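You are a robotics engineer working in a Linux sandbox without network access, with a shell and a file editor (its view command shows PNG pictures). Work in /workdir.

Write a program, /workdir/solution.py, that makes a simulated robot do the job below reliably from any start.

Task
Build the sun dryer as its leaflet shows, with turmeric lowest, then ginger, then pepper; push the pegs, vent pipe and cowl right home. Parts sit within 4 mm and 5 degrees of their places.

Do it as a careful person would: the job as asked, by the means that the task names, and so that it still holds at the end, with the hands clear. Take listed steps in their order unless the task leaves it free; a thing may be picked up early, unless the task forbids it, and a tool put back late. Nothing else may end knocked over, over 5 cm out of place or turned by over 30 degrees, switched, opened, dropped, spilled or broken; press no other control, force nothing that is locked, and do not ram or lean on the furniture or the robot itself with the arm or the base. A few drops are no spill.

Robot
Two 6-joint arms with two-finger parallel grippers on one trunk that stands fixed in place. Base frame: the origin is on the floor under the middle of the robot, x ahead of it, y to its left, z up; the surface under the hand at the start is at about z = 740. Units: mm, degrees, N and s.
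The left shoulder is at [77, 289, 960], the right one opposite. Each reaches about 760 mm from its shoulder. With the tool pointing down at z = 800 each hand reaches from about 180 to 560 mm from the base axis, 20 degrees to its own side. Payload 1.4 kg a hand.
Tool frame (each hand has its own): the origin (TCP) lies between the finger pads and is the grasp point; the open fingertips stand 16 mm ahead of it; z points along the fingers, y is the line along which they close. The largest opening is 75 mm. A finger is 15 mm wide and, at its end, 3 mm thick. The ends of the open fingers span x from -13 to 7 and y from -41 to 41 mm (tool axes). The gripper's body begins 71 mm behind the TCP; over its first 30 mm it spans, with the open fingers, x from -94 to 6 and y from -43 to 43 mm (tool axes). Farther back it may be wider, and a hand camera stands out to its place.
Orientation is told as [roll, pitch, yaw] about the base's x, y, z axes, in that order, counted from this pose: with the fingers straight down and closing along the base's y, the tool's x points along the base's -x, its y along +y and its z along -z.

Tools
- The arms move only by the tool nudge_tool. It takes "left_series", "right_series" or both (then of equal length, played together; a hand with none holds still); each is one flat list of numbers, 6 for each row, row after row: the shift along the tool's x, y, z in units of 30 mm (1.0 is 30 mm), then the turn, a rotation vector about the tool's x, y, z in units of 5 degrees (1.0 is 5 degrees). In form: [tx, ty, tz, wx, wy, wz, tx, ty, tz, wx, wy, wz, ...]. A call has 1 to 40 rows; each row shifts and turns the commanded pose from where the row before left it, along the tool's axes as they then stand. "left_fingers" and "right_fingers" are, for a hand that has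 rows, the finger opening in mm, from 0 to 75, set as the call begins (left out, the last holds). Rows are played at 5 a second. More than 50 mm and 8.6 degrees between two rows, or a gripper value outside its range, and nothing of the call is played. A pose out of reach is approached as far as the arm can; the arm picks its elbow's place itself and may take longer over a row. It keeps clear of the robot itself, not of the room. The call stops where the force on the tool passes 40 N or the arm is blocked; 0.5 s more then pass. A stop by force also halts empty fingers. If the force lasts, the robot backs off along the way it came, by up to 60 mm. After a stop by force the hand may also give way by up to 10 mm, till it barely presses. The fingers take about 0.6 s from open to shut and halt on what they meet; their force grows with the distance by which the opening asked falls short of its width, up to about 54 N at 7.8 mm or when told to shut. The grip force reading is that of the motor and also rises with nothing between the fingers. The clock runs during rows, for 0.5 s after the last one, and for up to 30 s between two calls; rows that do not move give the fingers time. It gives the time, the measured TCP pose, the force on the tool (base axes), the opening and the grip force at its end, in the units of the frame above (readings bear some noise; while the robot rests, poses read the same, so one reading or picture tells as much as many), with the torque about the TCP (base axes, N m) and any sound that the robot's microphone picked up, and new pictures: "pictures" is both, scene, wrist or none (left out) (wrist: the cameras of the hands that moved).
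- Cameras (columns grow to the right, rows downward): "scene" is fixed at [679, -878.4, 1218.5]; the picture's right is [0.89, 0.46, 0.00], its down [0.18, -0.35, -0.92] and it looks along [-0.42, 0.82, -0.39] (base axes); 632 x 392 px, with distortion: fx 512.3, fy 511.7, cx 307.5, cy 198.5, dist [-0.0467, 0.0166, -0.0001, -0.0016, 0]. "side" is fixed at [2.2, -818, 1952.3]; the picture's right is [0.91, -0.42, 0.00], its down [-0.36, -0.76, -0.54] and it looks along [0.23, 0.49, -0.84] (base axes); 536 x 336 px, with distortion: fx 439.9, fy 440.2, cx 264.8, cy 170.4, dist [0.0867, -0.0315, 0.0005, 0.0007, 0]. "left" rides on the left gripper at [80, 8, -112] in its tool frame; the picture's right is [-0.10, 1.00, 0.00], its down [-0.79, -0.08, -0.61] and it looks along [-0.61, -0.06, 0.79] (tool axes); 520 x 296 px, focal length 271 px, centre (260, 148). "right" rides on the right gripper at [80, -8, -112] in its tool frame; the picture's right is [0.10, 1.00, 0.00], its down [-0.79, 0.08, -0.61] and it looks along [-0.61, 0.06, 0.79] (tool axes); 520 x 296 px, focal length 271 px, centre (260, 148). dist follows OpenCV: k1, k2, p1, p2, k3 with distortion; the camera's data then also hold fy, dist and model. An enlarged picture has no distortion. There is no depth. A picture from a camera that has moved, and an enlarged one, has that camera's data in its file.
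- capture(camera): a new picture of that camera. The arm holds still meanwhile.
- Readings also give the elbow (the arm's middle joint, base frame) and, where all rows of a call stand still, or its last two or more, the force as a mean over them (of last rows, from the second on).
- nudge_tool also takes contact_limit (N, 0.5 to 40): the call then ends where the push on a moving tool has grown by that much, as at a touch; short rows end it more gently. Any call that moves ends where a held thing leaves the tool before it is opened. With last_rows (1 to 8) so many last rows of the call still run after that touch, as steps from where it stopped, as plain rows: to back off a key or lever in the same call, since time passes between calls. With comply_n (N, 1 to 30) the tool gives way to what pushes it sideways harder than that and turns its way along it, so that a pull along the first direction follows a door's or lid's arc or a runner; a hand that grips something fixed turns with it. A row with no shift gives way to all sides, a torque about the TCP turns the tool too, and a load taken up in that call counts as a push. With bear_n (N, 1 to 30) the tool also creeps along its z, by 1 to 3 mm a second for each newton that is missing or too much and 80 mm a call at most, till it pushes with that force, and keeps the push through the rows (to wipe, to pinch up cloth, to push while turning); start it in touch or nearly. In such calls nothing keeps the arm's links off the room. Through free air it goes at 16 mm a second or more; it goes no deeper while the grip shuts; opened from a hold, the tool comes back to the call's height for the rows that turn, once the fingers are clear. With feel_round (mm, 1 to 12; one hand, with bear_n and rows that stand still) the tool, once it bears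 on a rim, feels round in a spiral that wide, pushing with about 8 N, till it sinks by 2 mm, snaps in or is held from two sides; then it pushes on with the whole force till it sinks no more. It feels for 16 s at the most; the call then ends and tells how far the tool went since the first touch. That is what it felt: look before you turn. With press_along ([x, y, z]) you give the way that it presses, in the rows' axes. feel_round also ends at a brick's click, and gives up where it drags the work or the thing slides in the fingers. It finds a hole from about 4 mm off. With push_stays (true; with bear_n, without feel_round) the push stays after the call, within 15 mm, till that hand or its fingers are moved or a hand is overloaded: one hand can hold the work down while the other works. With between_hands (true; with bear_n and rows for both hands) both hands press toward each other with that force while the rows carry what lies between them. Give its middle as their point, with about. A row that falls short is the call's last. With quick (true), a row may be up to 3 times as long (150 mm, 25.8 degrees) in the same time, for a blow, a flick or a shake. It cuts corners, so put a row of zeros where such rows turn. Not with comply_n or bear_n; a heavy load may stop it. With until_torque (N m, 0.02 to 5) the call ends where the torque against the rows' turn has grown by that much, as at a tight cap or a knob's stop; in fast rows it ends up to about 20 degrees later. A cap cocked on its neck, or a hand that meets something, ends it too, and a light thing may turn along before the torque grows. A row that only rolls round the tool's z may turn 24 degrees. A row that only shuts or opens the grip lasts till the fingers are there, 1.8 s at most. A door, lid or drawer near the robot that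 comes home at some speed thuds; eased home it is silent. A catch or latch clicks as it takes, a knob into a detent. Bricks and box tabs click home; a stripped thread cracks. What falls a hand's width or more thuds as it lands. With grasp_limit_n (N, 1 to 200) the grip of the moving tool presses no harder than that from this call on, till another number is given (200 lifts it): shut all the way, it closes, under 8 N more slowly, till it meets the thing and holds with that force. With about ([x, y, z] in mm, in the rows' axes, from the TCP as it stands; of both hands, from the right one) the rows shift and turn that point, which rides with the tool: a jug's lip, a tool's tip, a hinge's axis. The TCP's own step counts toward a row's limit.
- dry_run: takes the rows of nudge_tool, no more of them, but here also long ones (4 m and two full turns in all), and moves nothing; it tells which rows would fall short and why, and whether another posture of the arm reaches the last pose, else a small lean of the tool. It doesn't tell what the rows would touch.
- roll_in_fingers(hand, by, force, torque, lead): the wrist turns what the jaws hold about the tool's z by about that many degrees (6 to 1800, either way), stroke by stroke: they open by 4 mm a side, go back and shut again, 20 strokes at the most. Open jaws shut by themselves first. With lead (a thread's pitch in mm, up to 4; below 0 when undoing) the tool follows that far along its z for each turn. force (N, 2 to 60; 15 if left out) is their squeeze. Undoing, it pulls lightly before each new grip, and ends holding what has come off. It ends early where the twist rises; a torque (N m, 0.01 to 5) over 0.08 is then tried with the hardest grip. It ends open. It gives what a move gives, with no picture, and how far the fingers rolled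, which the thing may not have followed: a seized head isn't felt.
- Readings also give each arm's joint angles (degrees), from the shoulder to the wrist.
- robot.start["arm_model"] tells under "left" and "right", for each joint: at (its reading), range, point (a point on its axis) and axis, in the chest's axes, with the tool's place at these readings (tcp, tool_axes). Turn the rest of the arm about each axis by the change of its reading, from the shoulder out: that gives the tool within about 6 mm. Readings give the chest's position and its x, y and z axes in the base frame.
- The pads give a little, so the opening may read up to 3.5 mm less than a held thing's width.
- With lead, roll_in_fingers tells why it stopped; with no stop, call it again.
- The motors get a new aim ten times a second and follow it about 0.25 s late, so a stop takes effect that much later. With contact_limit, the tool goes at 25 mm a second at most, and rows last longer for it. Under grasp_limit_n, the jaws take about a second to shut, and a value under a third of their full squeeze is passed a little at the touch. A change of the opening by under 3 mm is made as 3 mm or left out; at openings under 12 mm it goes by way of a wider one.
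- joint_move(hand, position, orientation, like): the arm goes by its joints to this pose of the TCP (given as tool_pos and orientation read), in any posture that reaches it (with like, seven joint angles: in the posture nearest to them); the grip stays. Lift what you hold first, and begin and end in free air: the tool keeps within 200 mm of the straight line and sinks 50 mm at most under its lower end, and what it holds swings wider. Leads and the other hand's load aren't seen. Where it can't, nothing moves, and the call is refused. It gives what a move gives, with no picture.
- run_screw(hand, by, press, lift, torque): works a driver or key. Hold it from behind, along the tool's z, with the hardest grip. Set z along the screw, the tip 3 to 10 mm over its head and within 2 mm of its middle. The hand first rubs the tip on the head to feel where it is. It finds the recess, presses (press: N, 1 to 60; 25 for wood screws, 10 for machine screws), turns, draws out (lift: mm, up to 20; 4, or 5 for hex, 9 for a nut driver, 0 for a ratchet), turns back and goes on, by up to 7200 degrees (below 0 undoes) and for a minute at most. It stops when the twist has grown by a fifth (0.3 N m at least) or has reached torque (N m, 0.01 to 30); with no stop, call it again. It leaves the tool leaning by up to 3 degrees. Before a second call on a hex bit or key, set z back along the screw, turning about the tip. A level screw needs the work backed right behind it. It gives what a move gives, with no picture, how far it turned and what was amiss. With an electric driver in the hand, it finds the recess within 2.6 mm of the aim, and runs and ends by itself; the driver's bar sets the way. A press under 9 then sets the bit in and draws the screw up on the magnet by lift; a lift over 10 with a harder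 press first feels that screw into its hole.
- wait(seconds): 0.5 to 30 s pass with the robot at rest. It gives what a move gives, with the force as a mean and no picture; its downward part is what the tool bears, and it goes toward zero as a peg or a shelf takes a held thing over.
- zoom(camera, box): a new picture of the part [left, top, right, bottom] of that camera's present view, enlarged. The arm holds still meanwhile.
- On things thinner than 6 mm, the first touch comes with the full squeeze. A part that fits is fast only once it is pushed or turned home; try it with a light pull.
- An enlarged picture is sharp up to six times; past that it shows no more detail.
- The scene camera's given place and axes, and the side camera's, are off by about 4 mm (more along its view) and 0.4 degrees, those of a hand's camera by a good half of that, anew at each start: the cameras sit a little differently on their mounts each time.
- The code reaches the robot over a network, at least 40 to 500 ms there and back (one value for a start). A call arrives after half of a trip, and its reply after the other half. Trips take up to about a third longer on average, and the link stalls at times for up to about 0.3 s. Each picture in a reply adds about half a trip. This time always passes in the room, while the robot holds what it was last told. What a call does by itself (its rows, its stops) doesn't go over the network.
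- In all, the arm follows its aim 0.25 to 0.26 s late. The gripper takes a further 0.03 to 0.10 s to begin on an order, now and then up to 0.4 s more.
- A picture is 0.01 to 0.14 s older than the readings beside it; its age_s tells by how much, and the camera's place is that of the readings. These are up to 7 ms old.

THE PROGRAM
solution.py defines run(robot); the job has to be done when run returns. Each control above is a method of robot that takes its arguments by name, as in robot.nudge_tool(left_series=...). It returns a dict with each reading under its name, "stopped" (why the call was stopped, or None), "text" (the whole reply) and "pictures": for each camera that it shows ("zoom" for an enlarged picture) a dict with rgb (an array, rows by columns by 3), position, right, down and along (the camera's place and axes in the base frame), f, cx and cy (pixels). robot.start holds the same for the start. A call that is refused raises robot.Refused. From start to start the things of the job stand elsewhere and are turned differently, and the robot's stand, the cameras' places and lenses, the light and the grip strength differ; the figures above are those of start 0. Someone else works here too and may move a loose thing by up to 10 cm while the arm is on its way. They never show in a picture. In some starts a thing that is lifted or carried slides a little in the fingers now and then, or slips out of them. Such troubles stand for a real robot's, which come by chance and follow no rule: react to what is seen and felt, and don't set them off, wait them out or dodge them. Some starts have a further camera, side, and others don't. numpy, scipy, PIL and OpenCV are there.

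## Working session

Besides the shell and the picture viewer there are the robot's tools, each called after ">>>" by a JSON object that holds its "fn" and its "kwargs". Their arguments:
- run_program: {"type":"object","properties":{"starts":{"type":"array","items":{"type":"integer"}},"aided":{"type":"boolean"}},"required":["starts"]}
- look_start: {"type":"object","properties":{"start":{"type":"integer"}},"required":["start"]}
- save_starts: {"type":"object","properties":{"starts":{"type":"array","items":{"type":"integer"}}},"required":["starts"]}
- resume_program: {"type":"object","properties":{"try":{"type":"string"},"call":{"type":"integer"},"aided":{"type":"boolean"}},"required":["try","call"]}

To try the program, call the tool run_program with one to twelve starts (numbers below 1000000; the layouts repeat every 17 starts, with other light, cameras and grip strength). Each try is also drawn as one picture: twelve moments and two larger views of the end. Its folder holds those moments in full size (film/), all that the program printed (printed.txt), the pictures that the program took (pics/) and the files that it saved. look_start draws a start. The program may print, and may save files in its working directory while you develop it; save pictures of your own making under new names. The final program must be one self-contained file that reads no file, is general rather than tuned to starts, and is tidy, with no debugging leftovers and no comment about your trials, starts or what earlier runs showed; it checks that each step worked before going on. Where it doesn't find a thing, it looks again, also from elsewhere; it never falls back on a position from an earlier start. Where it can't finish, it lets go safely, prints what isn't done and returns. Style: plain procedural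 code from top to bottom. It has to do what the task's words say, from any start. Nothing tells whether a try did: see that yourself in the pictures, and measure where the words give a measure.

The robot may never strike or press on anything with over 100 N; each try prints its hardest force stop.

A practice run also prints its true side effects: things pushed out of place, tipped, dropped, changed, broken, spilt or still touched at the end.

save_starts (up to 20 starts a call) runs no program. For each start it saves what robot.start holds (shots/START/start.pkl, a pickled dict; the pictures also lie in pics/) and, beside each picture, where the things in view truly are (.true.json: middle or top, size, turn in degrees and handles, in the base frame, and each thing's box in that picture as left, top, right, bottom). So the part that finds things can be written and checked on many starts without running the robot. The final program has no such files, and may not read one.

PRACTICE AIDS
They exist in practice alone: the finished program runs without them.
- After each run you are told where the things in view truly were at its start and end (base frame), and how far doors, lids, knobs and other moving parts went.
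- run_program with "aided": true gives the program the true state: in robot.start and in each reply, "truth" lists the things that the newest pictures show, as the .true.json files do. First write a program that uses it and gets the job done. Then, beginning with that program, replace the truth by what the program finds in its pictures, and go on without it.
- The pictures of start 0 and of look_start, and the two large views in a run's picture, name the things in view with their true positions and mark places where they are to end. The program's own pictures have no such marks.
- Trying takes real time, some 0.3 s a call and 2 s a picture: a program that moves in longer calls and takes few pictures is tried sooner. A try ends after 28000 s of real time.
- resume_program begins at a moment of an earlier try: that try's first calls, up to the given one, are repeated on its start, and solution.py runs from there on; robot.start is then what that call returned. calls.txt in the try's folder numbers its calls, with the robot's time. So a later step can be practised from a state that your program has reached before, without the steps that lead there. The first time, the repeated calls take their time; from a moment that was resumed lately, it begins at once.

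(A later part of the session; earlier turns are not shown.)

```bash
cd /workdir; ls; wc -l src/*; ls runs | tail -20
```

```text
build.py
dev
lay.py
mont.py
pics
runs
shots
solution.py
src
start0
   164 src/10_frames.py
   166 src/20_models.py
   169 src/30_filter.py
   241 src/40_vision.py
    83 src/45_looking.py
   281 src/50_finding.py
   261 src/60_plan.py
   241 src/65_sites.py
   129 src/70_motion.py
   408 src/80_skills.py
   236 src/90_job.py
  2379 total
043_start236
043_start237
044_start111
044_start112
044_start237
044_start238
044_start242
044_start254
045_start239
045_start240
045_start241
045_start245
045_start247
045_start271
046_start245
046_start247
046_start272
046_start273
046_start274
046_start275
```

```bash
cd /workdir; cat dev/xlib.py; cat build.py; cat dev/hooks.py | head -120
```

```text
from PIL import Image as _I
def shot(cam,pts,tag):
    p=snapshot(cam,pts)
    if p: _I.fromarray(p['rgb']).save(tag+'.png')
def tr(*names):
    r=W['robot'].capture(camera='scene')
    return ' '.join(str((t['name'][-4:],t['centre'],t['tilt'])) for t in r['truth'] if any(n in t['name'] for n in names))
def ramp(hand,point,d,forces,*names,each=None):
    q0=W['state'][hand]['q'];T0=pose(hand);p,a=joint_axes(hand,link_frames(hand,true_joints(hand),pose('mount '+hand)))
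    lead=np.degrees((a*np.cross((point-p)/1000,d)).sum(1)/STIFFNESS);last=0
    for f in forces:
        n=2+int(abs(f-last)/4)
        P=link_frames(hand,q0+np.r_[np.linspace(last,f,n+1),f,f][:,None]*lead,nominal_mount(hand))[5];last=f
        ok=nudge(hand,inv(P[:-1])@P[1:]);r=DEV['reply']
        print('f',f,'F',r[hand+'_ft_force'],'moved',tw(shift(*-point)@pose(hand)@inv(T0)@shift(*point)),'snaps',W['snaps'],tr(*names) if names else '')
        if each: each(f)
        if not ok: break
def poke_plan(name,hands=HANDS):
    S=pose(name);S=site_pose(name,seat_site(name,W['seated'][name]));best=[]
    n=4000;tilt,yaw,roll=RNG.uniform((30,-25,0),(90,25,360),(n,3)).T
    P=shift(-19.2,0,1)@turn('z',yaw)@turn('y',-tilt)@turn('z',roll)@DOWN@shift(-1,0,-16)
    tips=apply(P,box(-5,7,-3,3,16,16));lead=tips[np.arange(n),tips[...,0].argmax(1)]
    P=shift(-19.2-lead[:,0],-lead[:,1]*.7,-lead[:,2]*.7)@P
    for hand in hands:
        boxes=obstacles(hand,[name],False)
        q=[joints_for(hand,S@shift(x)@P) for x in(-12,0,6)]
        room=np.min([joint_room(hand,x) for x in q],0);gap=np.min([clearance(hand,x,gripper_balls(0),boxes) for x in q[:2]],0)
        c=np.where((room>3)&(gap>1),np.degrees(np.arccos(P[:,0,2]))/10+20/np.maximum(room,1),1e9);k=c.argmin()
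        best.append((c[k],hand,P[k],room[k],gap[k],tilt[k],yaw[k],roll[k]))
    b=min(best,key=lambda b:b[0]);print('poke',b[:2],np.round(b[3:]));return b[1],b[2],S
import glob,sys
def source(dev=True):
    s='\n\n'.join(open(f).read().rstrip('\n')+'\n' for f in sorted(glob.glob('/workdir/src/*.py')))
    if not dev: return ''.join(l for l in s.splitlines(True) if not l.rstrip().endswith('# DEV'))
    return s+'\n\n'+open('/workdir/dev/hooks.py').read()
if __name__=='__main__':
    s=source();open('/workdir/dev/prog.py','w').write(s)
    if len(sys.argv)>1:
        open('/workdir/solution.py','w').write(source(False) if sys.argv[1]=='final' else s+'\n\n'+open(sys.argv[1]).read())
# ---- dev hooks
import traceback as _tb,os as _os,pickle as _pk,time as _tm,json as _js,glob as _gl
np.set_printoptions(precision=2,suppress=True,linewidth=170)
DEV=dict(log=None,calls=0,truth=[],t=0,pics=0,t0=_tm.time())
_NAME={'slate dryer base':'base','dryer side':'side','black back panel':'back','turmeric tray':'turmeric','ginger tray':'ginger','pepper tray':'pepper','framed front pane':'pane','glazed dryer roof':'roof','roof peg':'peg','black vent pipe':'pipe','vent cowl':'cowl','panel holder':'holder','sun dryer leaflet':'leaflet'}
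def log(*a):
    s=' '.join(f'{x:.2f}' if isinstance(x,float) else str(x) for x in a)
    if DEV['log']: DEV['log'].write(s+'\n');DEV['log'].flush()
    elif DEV.get('echo'): print(s)
def tw(T): return np.round(to_twist(T)*[1,1,1,57.3,57.3,57.3],2)
def note_fit(picture,name,fit):
    d=apart(relative(name,picture['eye'])[0],fit['pose'])
    log(f"      fit {picture['camera']} f{picture['f']:.0f} {name} m{fit['match']:.2f} n{fit['worth']:.0f} w{fit['width']:.1f} d{d[0]:.1f}mm {d[1]:.1f}deg")
class Proxy:
    def __init__(s,r): s.r=r;s.start=r.start;s.Refused=r.Refused;DEV['truth']=r.start.get('truth',[])
    def __getattr__(s,k):
        f=getattr(s.r,k)
        def g(**a):
            r=f(**a);DEV['calls']+=1;DEV['t']=r.get('time_s',DEV['t']);DEV['reply']=r
            if r.get('truth'): DEV['truth']=r['truth'];keep_truth()
            h=[h for h in HANDS if h+'_series' in a]
            o=f"  [{DEV['calls']}] {DEV['t']:.0f}s {k}"
            if h:
                h=h[0];rows=np.reshape(a[h+'_series'],(-1,6))
                o+=f" {h} n{len(rows)} {np.linalg.norm(rows[:,:3],axis=1).sum()*30:.1f}mm pos{r[h+'_tool_pos']} F{r.get(h+'_mean force',r[h+'_ft_force'])} gap{r[h+'_finger_gap']} g{r[h+'_finger_force']}"
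            o+=' '+' '.join(f'{x}={y}' for x,y in a.items() if not x.endswith('_series'))
            if r.get('stopped'): o+=' STOPPED '+str(r['stopped'])
            extra=[l for l in r['text'].splitlines() if not l.startswith(('time_s','left_','right_','chest','left joints','right joints'))]
            if extra and k not in('zoom','capture'): o+=' || '+' '.join(extra)[:400]
            log(o);return r
        return g
def dev_start(robot):
    DEV['log']=open('log.txt','w');DEV['s']=int(_os.getcwd().split('start')[-1].split('_')[0]);return Proxy(robot)
def checkpoint(tag):
    d={k:v for k,v in W.items() if k not in('robot','layers','pictures')}
    _pk.dump((d,DEV['calls']),open(f"ck_{DEV['calls']:04d}_{tag.replace(' ','')}.pkl",'wb'));log('== checkpoint',tag,'call',DEV['calls'],f"cpu {_tm.process_time():.0f} wall {_tm.time()-DEV['t0']:.0f}")
def restore(path):
    d,DEV['calls']=_pk.load(open(path,'rb'));W.update(d)
def _tpose(t):
    n=_NAME[t['name']];c=t['centre'];T=shift(c[0],c[1],t['foot_top_z'][0])@turn('z',t['yaw'])
    if n=='side': return T@shift(-5)
    if n=='leaflet': return T@turn('z',90)@shift(-96.5)@REST_POSES[n][0]
    return T@REST_POSES[KIND.get(n,n)][0]
def dev_layout(s):
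    th={}
    for f in sorted(_gl.glob(f'/workdir/shots/{s%17}/pics/*.true.json')):
        for t in _js.load(open(f))['things']:
            if t['name'] in _NAME: th[(t['name'],tuple(t['centre']))]=t
    out={}
    for t in sorted(th.values(),key=lambda t:-t['centre'][1]):
        n=_NAME[t['name']]
        if n in('side','peg'): n+=' 2' if n+' 1' in out else ' 1'
        out[n]=_tpose(t)
    if 'holder' not in out: out['holder']=out['side 1']@inv(IN_HOLDER['side 1'])
    return out
def log_truth(name):
    """true middle of a thing against the estimate, in the dryer's axes"""
    c=apply(pose(name),model_of(name)['middle'])[0]
    L=[t for t in DEV['truth'] if _NAME.get(t['name'])==name.split()[0]]
    if not L: return
    t=min(L,key=lambda t:np.linalg.norm(t['centre']-c));B=pose('base')
    log('    truth',name,'in base',(t['centre']-DEV.get('tbase',B[:3,3]))@B[:3,:3],'est',apply(inv(B),c)[0],'yaw',t['yaw'],'est',round(heading(pose(name)),1),'tilt',t.get('tilt'),t['foot_top_z'],t['size'])
def note_picture(picture,names):
    if not DEV['log'] or not picture or picture.get('noted'): return
    picture['noted']=1;_os.makedirs('snap',exist_ok=True)
    d={k:v for k,v in W.items() if k not in('robot','layers','pictures')}
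    picture.setdefault('call',DEV['calls']);k=picture['call']
    while _os.path.exists(f'snap/{k}.pkl'): k=str(k)+'b'
    _pk.dump((d,picture,list(names)),open(f'snap/{k}.pkl','wb'));log('    snap',k)
def note_survey(pictures):
    if DEV['log'] and not _os.path.exists('survey.pkl'):
        _pk.dump(({k:v for k,v in W.items() if k not in('robot','layers')},[{k:v for k,v in p.items() if k!='shades'} for p in pictures],DEV['truth']),open('survey_done.pkl','wb'))
def keep_truth():
    for t in DEV['truth']:
        if _NAME.get(t['name'])=='base': DEV['tbase']=np.array(t['centre'])-(0,0,20)
    if 'tbase' not in DEV or not W.get('homes'): return
    R=pose('base')[:3,:3]
    for t in DEV['truth']:
        n=_NAME.get(t['name']);c=(t['centre']-DEV['tbase'])@R
        names=[m for m in STEPS if m.split()[0]==n]
        if names:
            m=min(names,key=lambda m:np.linalg.norm(apply(pose(m),model_of(m)['middle'])[0]-t['centre']))
            DEV.setdefault('off',{})[m]=(c-apply(W['homes'][m],model_of(m)['middle'])[0],t['tilt'])
def dev_end():
    if DEV['truth']:
        control('capture',camera='scene');o=DEV.get('off',{})
        log('VERDICT',' '.join(f"{m}:{np.linalg.norm(o[m][0]):.1f}" for m in STEPS if m in o));log('OFFS',{m:np.round(v[0],1).tolist() for m,v in o.items()})
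    checkpoint('end');print('setbacks',W['setbacks'],'cpu',round(_tm.process_time()))
def note_seek(name,pictures):
    if DEV['log'] and name in W['nodes'] and DEV.setdefault('seeks',{}).setdefault(name,0)<2:
        DEV['seeks'][name]+=1
        _pk.dump(({k:v for k,v in W.items() if k not in('robot','layers')},[{k:v for k,v in p.items() if k!='shades'} for p in pictures],DEV['truth'],name),open(f"seek_{DEV['calls']:04d}_{name.replace(' ','')}.pkl",'wb'))
        log('  SEEK',name,[(t['centre'],t['yaw'],t['tilt'],t['foot_top_z']) for t in DEV['truth'] if _NAME.get(t['name'])==name.split()[0]])
```

```bash
cd /workdir; cat src/70_motion.py; cat src/80_skills.py
```

```text
# ---------------------------------------------------------------- moving

ROW_UNITS = np.r_[30.0, 30, 30, np.radians([5, 5, 5])]
STICTION = np.array([0.04, 0.15, 0.1, 0.24, 0.28, 0.26])  # degrees by which a moving joint trails its aim
STIFFNESS = np.array([310.0, 350, 300, 12, 12, 12])  # N m per radian
HARDEST_PUSH = 32


class Setback(Exception):
    """A step did not work; its text says how."""


def control(name, **arguments):
    try:
        reply = getattr(W['robot'], name)(**arguments)
    except W['robot'].Refused as refusal:
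        raise Setback(f'the robot refused: {refusal}') from None
    take_readings(reply)
    W['snaps'] += str(reply.get('heard', '')).count('snap')
    return reply


def nudge(hand, steps, gap=None, **options):
    """Plays steps (poses, each in the tool's axes after the one before) and keeps track of the arm's aim."""
    rows = to_twist(np.asarray(steps)) / ROW_UNITS
    if gap is not None:
        options[hand + '_fingers'] = float(gap)
    reply = control('nudge_tool', **{hand + '_series': rows.ravel().tolist()}, **options)
    aims = [W['aim'][hand]]
    for step in from_twist(rows * ROW_UNITS):
        aims += list(between(aims[-1], aims[-1] @ step, 8))
    W['aim'][hand] = aims[apart(np.array(aims), W['state'][hand]['read'])[0].argmin() if reply['stopped'] else -1]
    if 'measured' in str(reply['stopped']):
        W['aim'][hand] = W['state'][hand]['read']
    return not reply['stopped']


def follow(hand, q, gap=None, **options):
    """Goes through true joint angles, one a row. Tells whether the arm got through without a stop."""
    errors, state, last = W['x'][W['arms'][hand]], W['state'][hand], true_joints(hand)
    play, trail, aims = state['play'], W['trail'][hand], [state['q']]
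    for row in q:
        moving = np.abs(row - last) > 0.04
        trail = np.where(moving, np.sign(row - last) * STICTION, trail)
        play = -np.sign(trail[0]) if moving[0] else play
        last = np.where(moving, row, last)
        aims.append(row - error_terms(hand, row - errors[:6], play) @ errors + trail - W['trail'][hand])
    poses = link_frames(hand, np.array(aims), nominal_mount(hand))[5]
    steps = inv(poses[:-1]) @ poses[1:]
    through = all(nudge(hand, steps[first:first + 40], gap, **options) for first in range(0, len(steps), 40))
    moved = W['state'][hand]['q'] - state['q']
    short = np.clip(W['trail'][hand] + aims[-1] - W['state'][hand]['q'], -STICTION, STICTION)
    W['trail'][hand] = np.where(np.abs(moved) > 0.5, trail, short)
    return through


def eased(count):
    return (1 - np.cos(np.linspace(0, np.pi, count + 1)[1:, None])) / 2


def travel(hand, path, gap=None):
    for goal in path[1:]:
        start = true_joints(hand)
        tool = tool_at(hand, np.linspace(start, goal, 21))
        mm, degrees = apart(tool[:-1], tool[1:])
        count = int(max(20 * mm.max() / 22, 20 * degrees.max() / 4.6, min(mm.sum() / 6, 10))) + 3
        if not follow(hand, start + (goal - start) * eased(count), gap):
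            raise Setback('the arm was stopped on its way')
    W['aim'][hand] = W['state'][hand]['read']


def glide(hand, T, pace=8.0, gap=None, **options):
    """Takes the tool straight to a pose, by pace mm a row. Tells whether that was in reach and met no stop."""
    slack = from_twist(W['x'][W['nodes'][hand]['at']])
    mm, degrees = apart(pose(hand), T)
    q = joints_for(hand, between(pose(hand), T, int(max(mm / pace, 2 * degrees / pace)) + 1) @ inv(slack))
    return joint_room(hand, q).min() > -3 and follow(hand, q, gap, **options)


def miss(hand, T, points, free=(0, 0, 0)):
    """How far points that ride with the tool are from where the pose T puts them, save along a free direction."""
    errors = apply(T @ inv(pose(hand)), points) - points
    return np.linalg.norm(errors - 0.7 * np.outer(errors @ free, free), axis=1).max()


def settle(hand, T, tolerance, free=(0, 0, 1), tries=5):
    """Goes to a pose in free air and corrects what the soft joints leave."""
    name, misses = W['held'][hand], [np.inf]
    for k in range(tries):
        misses.append(miss(hand, T, outline(name) if name else apply(pose(hand), [(0, 0, 10), (0, 0, -30), (20, 0, 0)]), free))
        log('  miss', misses[-1])  # DEV
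        if misses[-1] < tolerance * (1 + k ** 2 / 12):
            break
        if (min(misses[-2:]) > 4.5 and misses[-1] > 0.75 * misses[-2]) or not glide(hand, T, 6):
            raise Setback('something holds the arm up')
    W['aim'][hand] = W['state'][hand]['read']


def set_fingers(hand, gap, **options):
    nudge(hand, [np.eye(4)] * 3, gap, **options)


def relax(hand):
    """Takes the arm's aim back to where the tool is, so that it no longer presses."""
    log('  lead', tw(inv(W['state'][hand]['read']) @ W['aim'][hand]))  # DEV
    mm, degrees = apart(W['aim'][hand], W['state'][hand]['read'])
    if mm > 3:
        poses = np.concatenate([[W['aim'][hand]], between(W['aim'][hand], W['state'][hand]['read'], int(mm / 10 + degrees / 4) + 2)])
        nudge(hand, inv(poses[:-1]) @ poses[1:])


def press_down(hand, point):
    """Pushes straight down at a point, harder by steps, until something snaps. Tells whether it did.

    Each joint's aim leads by its share of the torque, so that the soft wrist pushes without tilting the tool."""
    points, axes = joint_axes(hand, link_frames(hand, true_joints(hand), pose('mount ' + hand)))
    lead = np.degrees((axes * np.cross((point - points) / 1000, (0, 0, -1))).sum(1) / STIFFNESS)
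    start, snaps, force = W['state'][hand]['q'], W['snaps'], 0

    def ramp(forces):
        poses = link_frames(hand, start + np.outer(forces, lead), nominal_mount(hand))[5]
        return nudge(hand, inv(poses[:-1]) @ poses[1:])

    while force < HARDEST_PUSH and W['snaps'] == snaps:
        force += 4
        if not ramp(force - np.array([4, 2, 0, 0, 0])):
            return W['snaps'] > snaps
    ramp(np.linspace(force, 0, force // 3 + 2))
    return W['snaps'] > snaps
# ---------------------------------------------------------------- handling

# What takes a part, where that isn't both sides, and how high above their own origins such parts take it.
ANCHORS = {'pipe': ('roof',), 'cowl': ('pipe',)}
MOUTH_HEIGHTS = {'side': 125, 'roof': 28, 'pipe': 54}
LET_GO_ABOVE = {'peg': 0.5, 'tray': 0.8}  # mm; other parts are pressed lightly onto their seats
FIRM = 200  # lifts the limit on the grip's force
PINCHED_SPAN = 36  # the widest that the fingers stand about a tenon and the head of a peg that is home


def path_to(hand, goal, gap):
    name, upright = W['held'][hand], None
    balls = gripper_balls(max(gap, W['state'][hand]['gap']))
    if name:
        T = relative(name, hand)[0]
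        balls = np.vstack([balls, load_balls(name, T)])
        upright = T[:3, 2] if KIND[name] == 'tray' else None
    return find_path(hand, true_joints(hand), goal, balls, obstacles(hand, [name]), upright)


def go(hand, goal, gap=None):
    """Takes an arm to true joint angles by a clear way. The fingers go to gap as it sets off if they have room, else at the end."""
    path = path_to(hand, goal, gap or 0)
    if path is None:
        raise Setback('no clear way was found')
    sweep = np.vstack([gripper_balls(width) for width in np.linspace(W['state'][hand]['gap'], gap or 0, 5)])
    roomy = clearance(hand, true_joints(hand)[None], sweep, obstacles(hand), -20)[0] > 6
    travel(hand, path, gap if roomy else None)
    if gap is not None and not roomy:
        set_fingers(hand, gap)


def go_near(hand, poses, gap=None):
    """Goes to the first of some tool poses that is within reach and has room, or else to the roomiest."""
    name, q = W['held'][hand], joints_for(hand, poses)
    balls = gripper_balls(gap or W['state'][hand]['gap'])
    if name:
        balls = np.vstack([balls, load_balls(name, relative(name, hand)[0])])
    go(hand, q[np.minimum(clearance(hand, q, balls, obstacles(hand, [name])), 10).argmax()], gap)


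def park(hand):
    if np.abs(true_joints(hand) - PARK).max() > 10:
        go(hand, PARK)


def park_both():
    for hand in HANDS:
        park(hand)


def go_to_view(hand, points, leave_out, distances):
    """Takes a hand to where its camera sees many of the points. Tells whether it found such a place."""
    view = find_view(hand, points, leave_out, distances)
    path = None if view is None else path_to(hand, view, 12)
    if path:
        travel(hand, path, 12)
    return bool(path)


def pass_through(hand, offsets, **options):
    """Moves the tool, without turning it, through offsets from where it is."""
    start = pose(hand)
    return all(glide(hand, shift(*offset) @ start, **options) for offset in offsets)


def misfit(name, T):
    """How far a thing is from a pose, in mm and degrees, going by the nearest of its like poses."""
    offsets = inv(T @ ALIKE[KIND[name]]) @ pose(name)
    middle, turns = model_of(name)['middle'], to_twist(offsets)[:, 3:] * (1, 1, model_of(name)['turns'] > 0)
    nearest = apart(np.eye(4), offsets)[1].argmin()
    return np.linalg.norm(apply(offsets[nearest], middle) - middle), np.degrees(np.linalg.norm(turns[nearest]))


def anchored(seat, anchors):
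    """The pose of a seat in the dryer, going by where some of its parts really are."""
    real = np.array([apply(relative(other, 'base')[0], (0, 0, MOUTH_HEIGHTS[KIND[other]]))[0] for other in anchors])
    ideal = np.array([apply(W['seated'][other], (0, 0, MOUTH_HEIGHTS[KIND[other]]))[0] for other in anchors])
    skew = np.degrees((real[0, 1] - real[-1, 1]) / (ideal[0, 0] - ideal[-1, 0])) if len(anchors) == 2 else 0.0
    return pose('base') @ shift(*(real - ideal).mean(0)) @ turn('z', skew) @ seat


def site_pose(name, site):
    """Where a thing has to go at a site."""
    if site['frame'] != 'base' or name in SIDES:
        return (pose(site['frame']) if site['frame'] else np.eye(4)) @ site['seat']
    if name in PEGS:
        return anchored(site['seat'], [min(SIDES, key=lambda side: apart(W['seated'][side], site['seat'])[0])])
    return anchored(site['seat'], ANCHORS.get(name, SIDES))


def in_tool_spread(name, T, mm, degrees):
    """Covariance, in a held thing's axes, from standard deviations in the tool's; T is its pose in the tool."""
    A = adjoint(inv(T))
    return without_spin(name, A @ spread(mm, degrees) @ A.T)


def lose(name):
    """Notes that a thing is no longer where it was known, and keeps the arms off that part of the bench."""
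    (x0, y0, _), (x1, y1, top) = outline(name).min(0), outline(name).max(0)
    W['unseen'].append((x0 - 100, x1 + 100, y0 - 100, y1 + 100, 0, min(top, TABLE + 195), 0))
    W['things'] = [other for other in W['things'] if other != name]


def check_place(name, pictures):
    """Makes sure that a thing still stands where it was seen."""
    before = pose(name)
    spreads = [level_spread(name, before, 0.3, 0.3), level_spread(name, before, 10, 7)]
    matches = study_together(pictures, name, spreads)
    log('  place', name, np.round(matches, 2), misfit(name, before))  # DEV
    if max(matches, default=1) > GOOD_MATCH and misfit(name, before)[0] < 8:
        return
    if max(matches, default=1) < GOOD_MATCH:
        for T in lookalikes(name, before)[::-1] if W['nodes'][name]['parent'] is None else ():
            put(name, None, T, level_spread(name, T, 4, 4))
            if max(study_together(pictures, name, spreads[:1]), default=0) > GOOD_MATCH:
                break
        else:
            lose(name)
    raise Setback(f'the {name} was not where it had been seen')


def check_grip(hand, pictures):
    """Measures how the held thing sits in the fingers; it can slide and turn between their pads."""
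    name = W['held'][hand]
    T = relative(name, hand)[0]
    spreads = [in_tool_spread(name, T, (1.2, 0.15, 1.2), (0.5, 2, 0.5)), in_tool_spread(name, T, (8, 0.3, 8), (1.5, 12, 1.5))]
    matches = study_together(pictures, name, spreads)
    log('  grip', name, np.round(matches, 2), 'slid', tw(relative(name, hand)[0] @ inv(W['nodes'][name]['pose'])))  # DEV
    if W['state'][hand]['gap'] < 1.5:
        raise Setback(f'the {name} slipped out of the fingers')
    return max(matches, default=0) > GOOD_MATCH


def look_at(cameras, points, names):
    """Enlarged pictures of some points, with the named things fitted to them."""
    pictures = [picture for picture in (snapshot(camera, points) for camera in cameras) if picture]
    for picture in pictures:
        study(picture, names)
    return pictures


def check_bench(hand, leave_out):
    """Makes sure, as far as the scene camera and a hand's camera show them, that the other things have not been moved."""
    matches = {name: [] for name in W['things'] if name != leave_out}
    for picture in (snapshot('scene'), snapshot(hand)):
        for name in matches:
            matches[name] += [fit['match'] for fit in study(picture, [name]) if fit['worth'] > 25]
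    for name in matches:
        if name not in ('shelf', 'leaflet') and W['nodes'][name]['parent'] is None and max(matches[name], default=1) < FAIR_MATCH:
            log('  ODD', name, np.round(matches[name], 2))  # DEV
            check_place(name, look_at([hand, 'scene'], outline(name), []))


def dryer(leave_out=None):
    return ['base'] + [name for name in W['seated'] if name != leave_out]


def take(name, plan):
    """Looks at a thing from close by, grips it, lifts it and checks the grip."""
    hand, approach, hover = plan['hand'], plan['approach'], shift(*plan['hover'])
    opening = plan['openings'] + plan['slant'] / 2
    park(OTHER[hand])
    go_near(hand, np.array([shift(z=up) @ pose(name) @ approach @ shift(z=-back)
                            for back, up in ((65, 0), (45, 25), (25, 45), (0, 60), (45, 0), (0, 42))]), opening)
    check_bench(hand, name)
    check_place(name, look_at([hand, 'scene'], outline(name), []))
    log_truth(name)  # DEV
    go(hand, joints_for(hand, hover @ pose(name) @ approach))
    settle(hand, hover @ pose(name) @ approach, 1.2)
    check_place(name, look_at([hand, 'scene'], outline(name), []))
    goal = pose(name) @ approach
    settle(hand, hover @ goal, 1.2)
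    if not glide(hand, goal, 5, contact_limit=14) and not glide(hand, goal, 4, contact_limit=10):
        raise Setback('the fingers met something')
    settle(hand, goal, 1.2, (0, 0, 0), 3)
    log('  before grip', tw(inv(pose(hand)) @ goal))  # DEV
    set_fingers(hand, 0, grasp_limit_n=FIRM)
    if not -4.4 < W['state'][hand]['gap'] - plan['widths'] < 2 + plan['slant'] / 2:
        set_fingers(hand, opening)
        raise Setback(f'the fingers missed the {name}')
    in_hand = from_twist(to_twist(relative(name, hand)[0] @ approach) * (1, 0, 1, 0, 1, 0)) @ inv(plan['poses'])
    put(name, hand, in_hand, in_tool_spread(name, in_hand, (0.8, 0.3, 0.8), 0.8))
    W['held'][hand] = name
    W['seated'].pop(name, None)
    W['pushed'].discard(name)
    pass_through(hand, plan['lift'], pace=6)
    check_grip(hand, look_at([hand, 'scene'], outline(name), []))
    mm, degrees = apart(inv(in_hand), inv(relative(name, hand)[0]))
    if mm > 7 or degrees > 12:
        raise Setback(f'the {name} slid in the fingers')


def like_pose(hand, name, site):
    """The like pose in which the held thing goes to a site most easily with the grip as it is, or None."""
    grasp = dict(poses=inv(relative(name, hand)[0])[None], widths=np.array([W['grip']['widths']]),
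                 openings=np.array([W['grip']['openings']]))
    costs = rate_grasps(hand, name, dict(site, pose=site_pose(name, site)), grasp, obstacles(hand, [name], False), -1.5)[:, 0]
    return ALIKE[KIND[name]][costs.argmin()] if np.isfinite(costs.min()) else None


def look_at_work(hand, name, site, helper=False):
    """Measures a held part together with what is to take it; the other hand's camera can add a view."""
    points = np.vstack([outline(name), apply(site_pose(name, site) @ inv(pose(name)), outline(name))])
    fixed = {'base': dryer(), 'holder': ['holder'], None: []}[site['frame']]
    helper = helper and go_to_view(OTHER[hand], points, [name], (200, 380))
    pictures = look_at(['scene', hand] + [OTHER[hand]] * helper, points, [])
    if fixed:
        matches = study_together(pictures, fixed[0], [level_spread(fixed[0], pose(fixed[0]), mm, mm / 2) for mm in (0.2, 6)])
        for other in fixed[1:]:
            loosen(other, without_spin(other, spread(0.15, 0.15)))
        matches += [fit['match'] for picture in pictures for fit in study(picture, fixed[1:])]
        if max(matches, default=1) < FAIR_MATCH:
            lose(fixed[0])
            raise Setback(f'the {fixed[0]} was not where it had been seen')
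    seen = check_grip(hand, pictures)
    log('  doubt', doubt(name, 'base'), 'helper', helper)  # DEV
    park(OTHER[hand])
    return seen


def tool_goal(hand, site, offset):
    """The tool's pose that holds its part at an offset from a site."""
    name = W['held'][hand]
    return shift(*offset) @ site_pose(name, site) @ site['like'] @ inv(relative(name, hand)[0])


def slide(hand, T, way):
    """Takes the tool by feel through offsets from a pose. Tells whether it got to the last without being held up."""
    for last, offset in zip(way, way[1:]):
        goal, direction = shift(*offset) @ T, (offset - last) / np.linalg.norm(offset - last)
        for _ in range(2):
            glide(hand, goal, 4, contact_limit=16)
            lag = (goal - pose(hand))[:3, 3] @ direction
            log('  at', offset, 'lag', lag, tw(inv(goal) @ pose(hand)))  # DEV
            if lag < 2.6:
                break
        else:
            return False
    return True


def draw_out(hand, T, site):
    """Takes a part back out the way it came; T is the tool's pose at the way's end. Tells whether it came free."""
    relax(hand)
    here = (pose(hand) - T)[:3, 3]
    return slide(hand, T, [here] + [offset for offset in site['loaded'][::-1] if np.linalg.norm(offset) > np.linalg.norm(here) + 4])


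def comes_to_rest(hand, name, site):
    """Brings a part that has passed its way in to rest. Tells whether it is then seen to be in its place."""
    if KIND[name] not in LET_GO_ABOVE:
        glide(hand, tool_goal(hand, site, (0, 0, -1.5)), 2, contact_limit=12)
    look_at_work(hand, name, site)
    if name in TRAYS:
        settle(hand, tool_goal(hand, site, (0, 0, LET_GO_ABOVE['tray'])), 0.9)
    mm, degrees = misfit(name, site_pose(name, site))
    log('  held misfit', mm, degrees)  # DEV
    if name in PEGS:
        return mm < 6 and degrees < 25
    return mm < (3.2 if site['frame'] else 6) and degrees < 6


def let_go(hand, name, site):
    """Takes the push off a thing that stands, opens the fingers, backs away and sees where it has come to rest."""
    relax(hand)
    T = pose(name)
    set_fingers(hand, W['grip']['openings'])
    W['held'][hand] = None
    if site['frame']:
        put(name, site['frame'], inv(pose(site['frame'])) @ T, without_spin(name, spread(0.8, 0.8)))
    else:
        T = shift(*T[:2, 3], site['seat'][2, 3]) @ inv(shift(*site['seat'][:3, 3])) @ site['seat'] @ site['like']
        put(name, None, T, level_spread(name, T, 2.5, 2.5))
    if 'home' in site:
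        W['seated'][name] = site['home']
    pass_through(hand, site['empty'])
    wide = without_spin(name, spread(5, 5)) if site['frame'] else level_spread(name, T, 10, 10)
    matches = study_together(look_at([hand, 'scene'], outline(name), dryer(name)), name, [wide * 0])
    if min(matches, default=0) < GOOD_MATCH:
        go_to_view(hand, outline(name), [name], (200, 380))
        matches = study_together(look_at([hand, 'scene'], outline(name), dryer(name)), name, [wide * 0, wide])
    log('  result', name, np.round(matches, 2), misfit(name, site_pose(name, site)))  # DEV
    log_truth(name)  # DEV
    if max(matches, default=1) < FAIR_MATCH:
        raise Setback(f'the {name} did not stay where it was put')


def choose_like(hand, name, site):
    site['like'] = like_pose(hand, name, site)
    if site['like'] is None:
        raise Setback(f'with this grip, the place for the {name} is out of reach')


def put_in(hand, name, site):
    """Carries the held thing to a site and puts it in; where it is held up, it is drawn back and measured anew."""
    look, mouth, *inside = site['loaded']
    steps = int(np.linalg.norm(inside[0] - mouth) / 4.5) + 2 if inside else 1
    way = np.vstack([np.linspace(mouth, (inside + [mouth])[0], steps)] + inside[1:] + [(0, 0, LET_GO_ABOVE.get(KIND[name], 0))])
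    inward = (way[1] - way[0]) / np.linalg.norm(way[1] - way[0])
    choose_like(hand, name, site)
    go_near(hand, np.array([tool_goal(hand, site, look + (0, 0, rise)) for rise in (25, 12, 0)]))
    look_at_work(hand, name, site)
    for tried in range(4):
        choose_like(hand, name, site)
        go(hand, joints_for(hand, tool_goal(hand, site, look)))
        settle(hand, tool_goal(hand, site, look), 1.2)
        if site['frame'] != 'base':
            check_bench(hand, name)
        seen = look_at_work(hand, name, site, tried > 0)
        if site['frame'] and not tried and (not seen or doubt(name, site['frame']) > 0.8):
            look_at_work(hand, name, site, True)
        log_truth(name)  # DEV
        checkpoint('hover ' + name)  # DEV
        end = tool_goal(hand, site, np.cross(inward, RNG.normal(0, 0.5 * max(tried - 1, 0), 3)))
        settle(hand, shift(*look) @ end, 1.5)
        settle(hand, shift(*mouth) @ end, 0.7, inward)
        snaps = W['snaps']
        try:
            rests = slide(hand, end, way) and comes_to_rest(hand, name, site)
        except Setback:
            draw_out(hand, end, site)
            raise
        if rests and name in ('pipe', 'cowl') and 'home' in site:
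            push_home(hand, name, snaps)
        if rests or not draw_out(hand, end, site):
            return let_go(hand, name, site)
    raise Setback(f'the {name} would not go in')


def push_home(hand, name, snaps):
    """Presses the held pipe or cowl down until it snaps in; snaps is the count from before it was set on."""
    for _ in range(2):
        if W['snaps'] == snaps:
            relax(hand)
            press_down(hand, pose(name)[:3, 3])
    if W['snaps'] > snaps:
        W['pushed'].add(name)


def shortfall(name):
    """How far a peg stands out of its tenon beyond its head's length, going by the side or by the roof that holds the side."""
    seat = W['seated'][name]
    return min(-(inv(T) @ pose(name))[0, 3] for T in (site_pose(name, seat_site(name, seat)), anchored(seat, ['roof'])))


def pinch_home(name):
    """Squeezes a peg that has been started home between two fingers, so that the push doesn't shift the dryer."""
    site, (poses, costs), choices = seat_site(name, W['seated'][name]), pinch_poses(20000), []
    short = shortfall(name)
    behind, opening = shift(-max(short - 13, 0)), min(48 + 2 * max(short, 0), 75)
    for hand in HANDS:
        boxes, rooms, gaps = obstacles(hand, [name], False), [], []
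        for offset, gap in ((shift(z=30) @ behind, opening), (behind, opening), (np.eye(4), 46)):
            q = joints_for(hand, site_pose(name, site) @ offset @ poses)
            rooms.append(joint_room(hand, q))
            gaps.append(clearance(hand, q, gripper_balls(gap), boxes))
        room, gap = np.min(rooms, 0), np.min(gaps, 0)
        choices += [dict(hand=hand, poses=poses[k], costs=costs[k] + 15 / room[k] + 2 / gap[k])
                    for k in np.flatnonzero((room > 1.5) & (gap > 0.5))]
    plan = cheapest(choices)
    hand = plan['hand']
    log('  pinch', hand, short, plan['costs'], len(choices), tw(plan['poses']))  # DEV

    def goal(offset):
        return site_pose(name, site) @ offset @ plan['poses']

    park(OTHER[hand])
    go(hand, joints_for(hand, goal(shift(z=30) @ behind)), opening)
    settle(hand, goal(shift(z=18) @ behind), 1.5)
    look_at([hand, 'scene'], np.vstack([outline(name), apply(site_pose(name, site), box(-30, 40, -35, 35, -20, 20))]), dryer())
    settle(hand, goal(shift(z=18) @ behind), 1.0)
    if not glide(hand, goal(behind), 4, contact_limit=14) and not glide(hand, goal(behind), 3, contact_limit=10):
        raise Setback('the fingers met something')
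    settle(hand, goal(np.eye(4)), 0.8, (0, 0, 0), 4)
    checkpoint('pinch ' + name)  # DEV
    for force in (FIRM, FIRM):
        set_fingers(hand, 0, grasp_limit_n=force)
    span = W['state'][hand]['gap']
    for force in (15, 4):  # let go at once, a peg springs back
        set_fingers(hand, 0, grasp_limit_n=force)
    for force in (4, FIRM):
        set_fingers(hand, 52, grasp_limit_n=force)
    pass_through(hand, RISE)
    put(name, 'base', inv(pose('base')) @ site_pose(name, site), spread((1.5, 0.4, 0.4), 1.5))
    pictures = look_at([hand, 'scene'], outline(name), dryer(name))
    matches = study_together(pictures, name, [np.zeros((6, 6)), np.diag([short ** 2, 0, 0, 0, 0, 0])])
    log('  pinched', span, np.round(matches, 2), tw(inv(site_pose(name, site)) @ pose(name)))  # DEV
    log_truth(name)  # DEV
    if max(matches, default=1) < FAIR_MATCH:
        raise Setback(f'the {name} is not in its hole')
    if span < PINCHED_SPAN and shortfall(name) < (2 if short > 4 else 2.8):
        W['pushed'].add(name)


def inspect_peg(name):
    """Looks at a peg anew from close by. One that stands out again is no longer done."""
    points = apply(pose(name), box(-40, 40, -25, 25, -10, 20))
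    hand = HANDS[int(points[:, 1].mean() < 0)]
    park(OTHER[hand])
    cameras = [hand] * go_to_view(hand, np.vstack([outline(name), points]), [name], (170, 280)) + ['scene']
    pictures = look_at(cameras, points, dryer(name))
    matches = study_together(pictures, name, [spread((1, 0.2, 0.2), 0.5), spread((8, 0.5, 0.5), 1)])
    log('  inspected', name, np.round(matches, 2), shortfall(name))  # DEV
    log_truth(name)  # DEV
    if max(matches, default=1) < FAIR_MATCH or shortfall(name) > 2.8:
        W['pushed'].discard(name)
        W['done'].discard(name)
```

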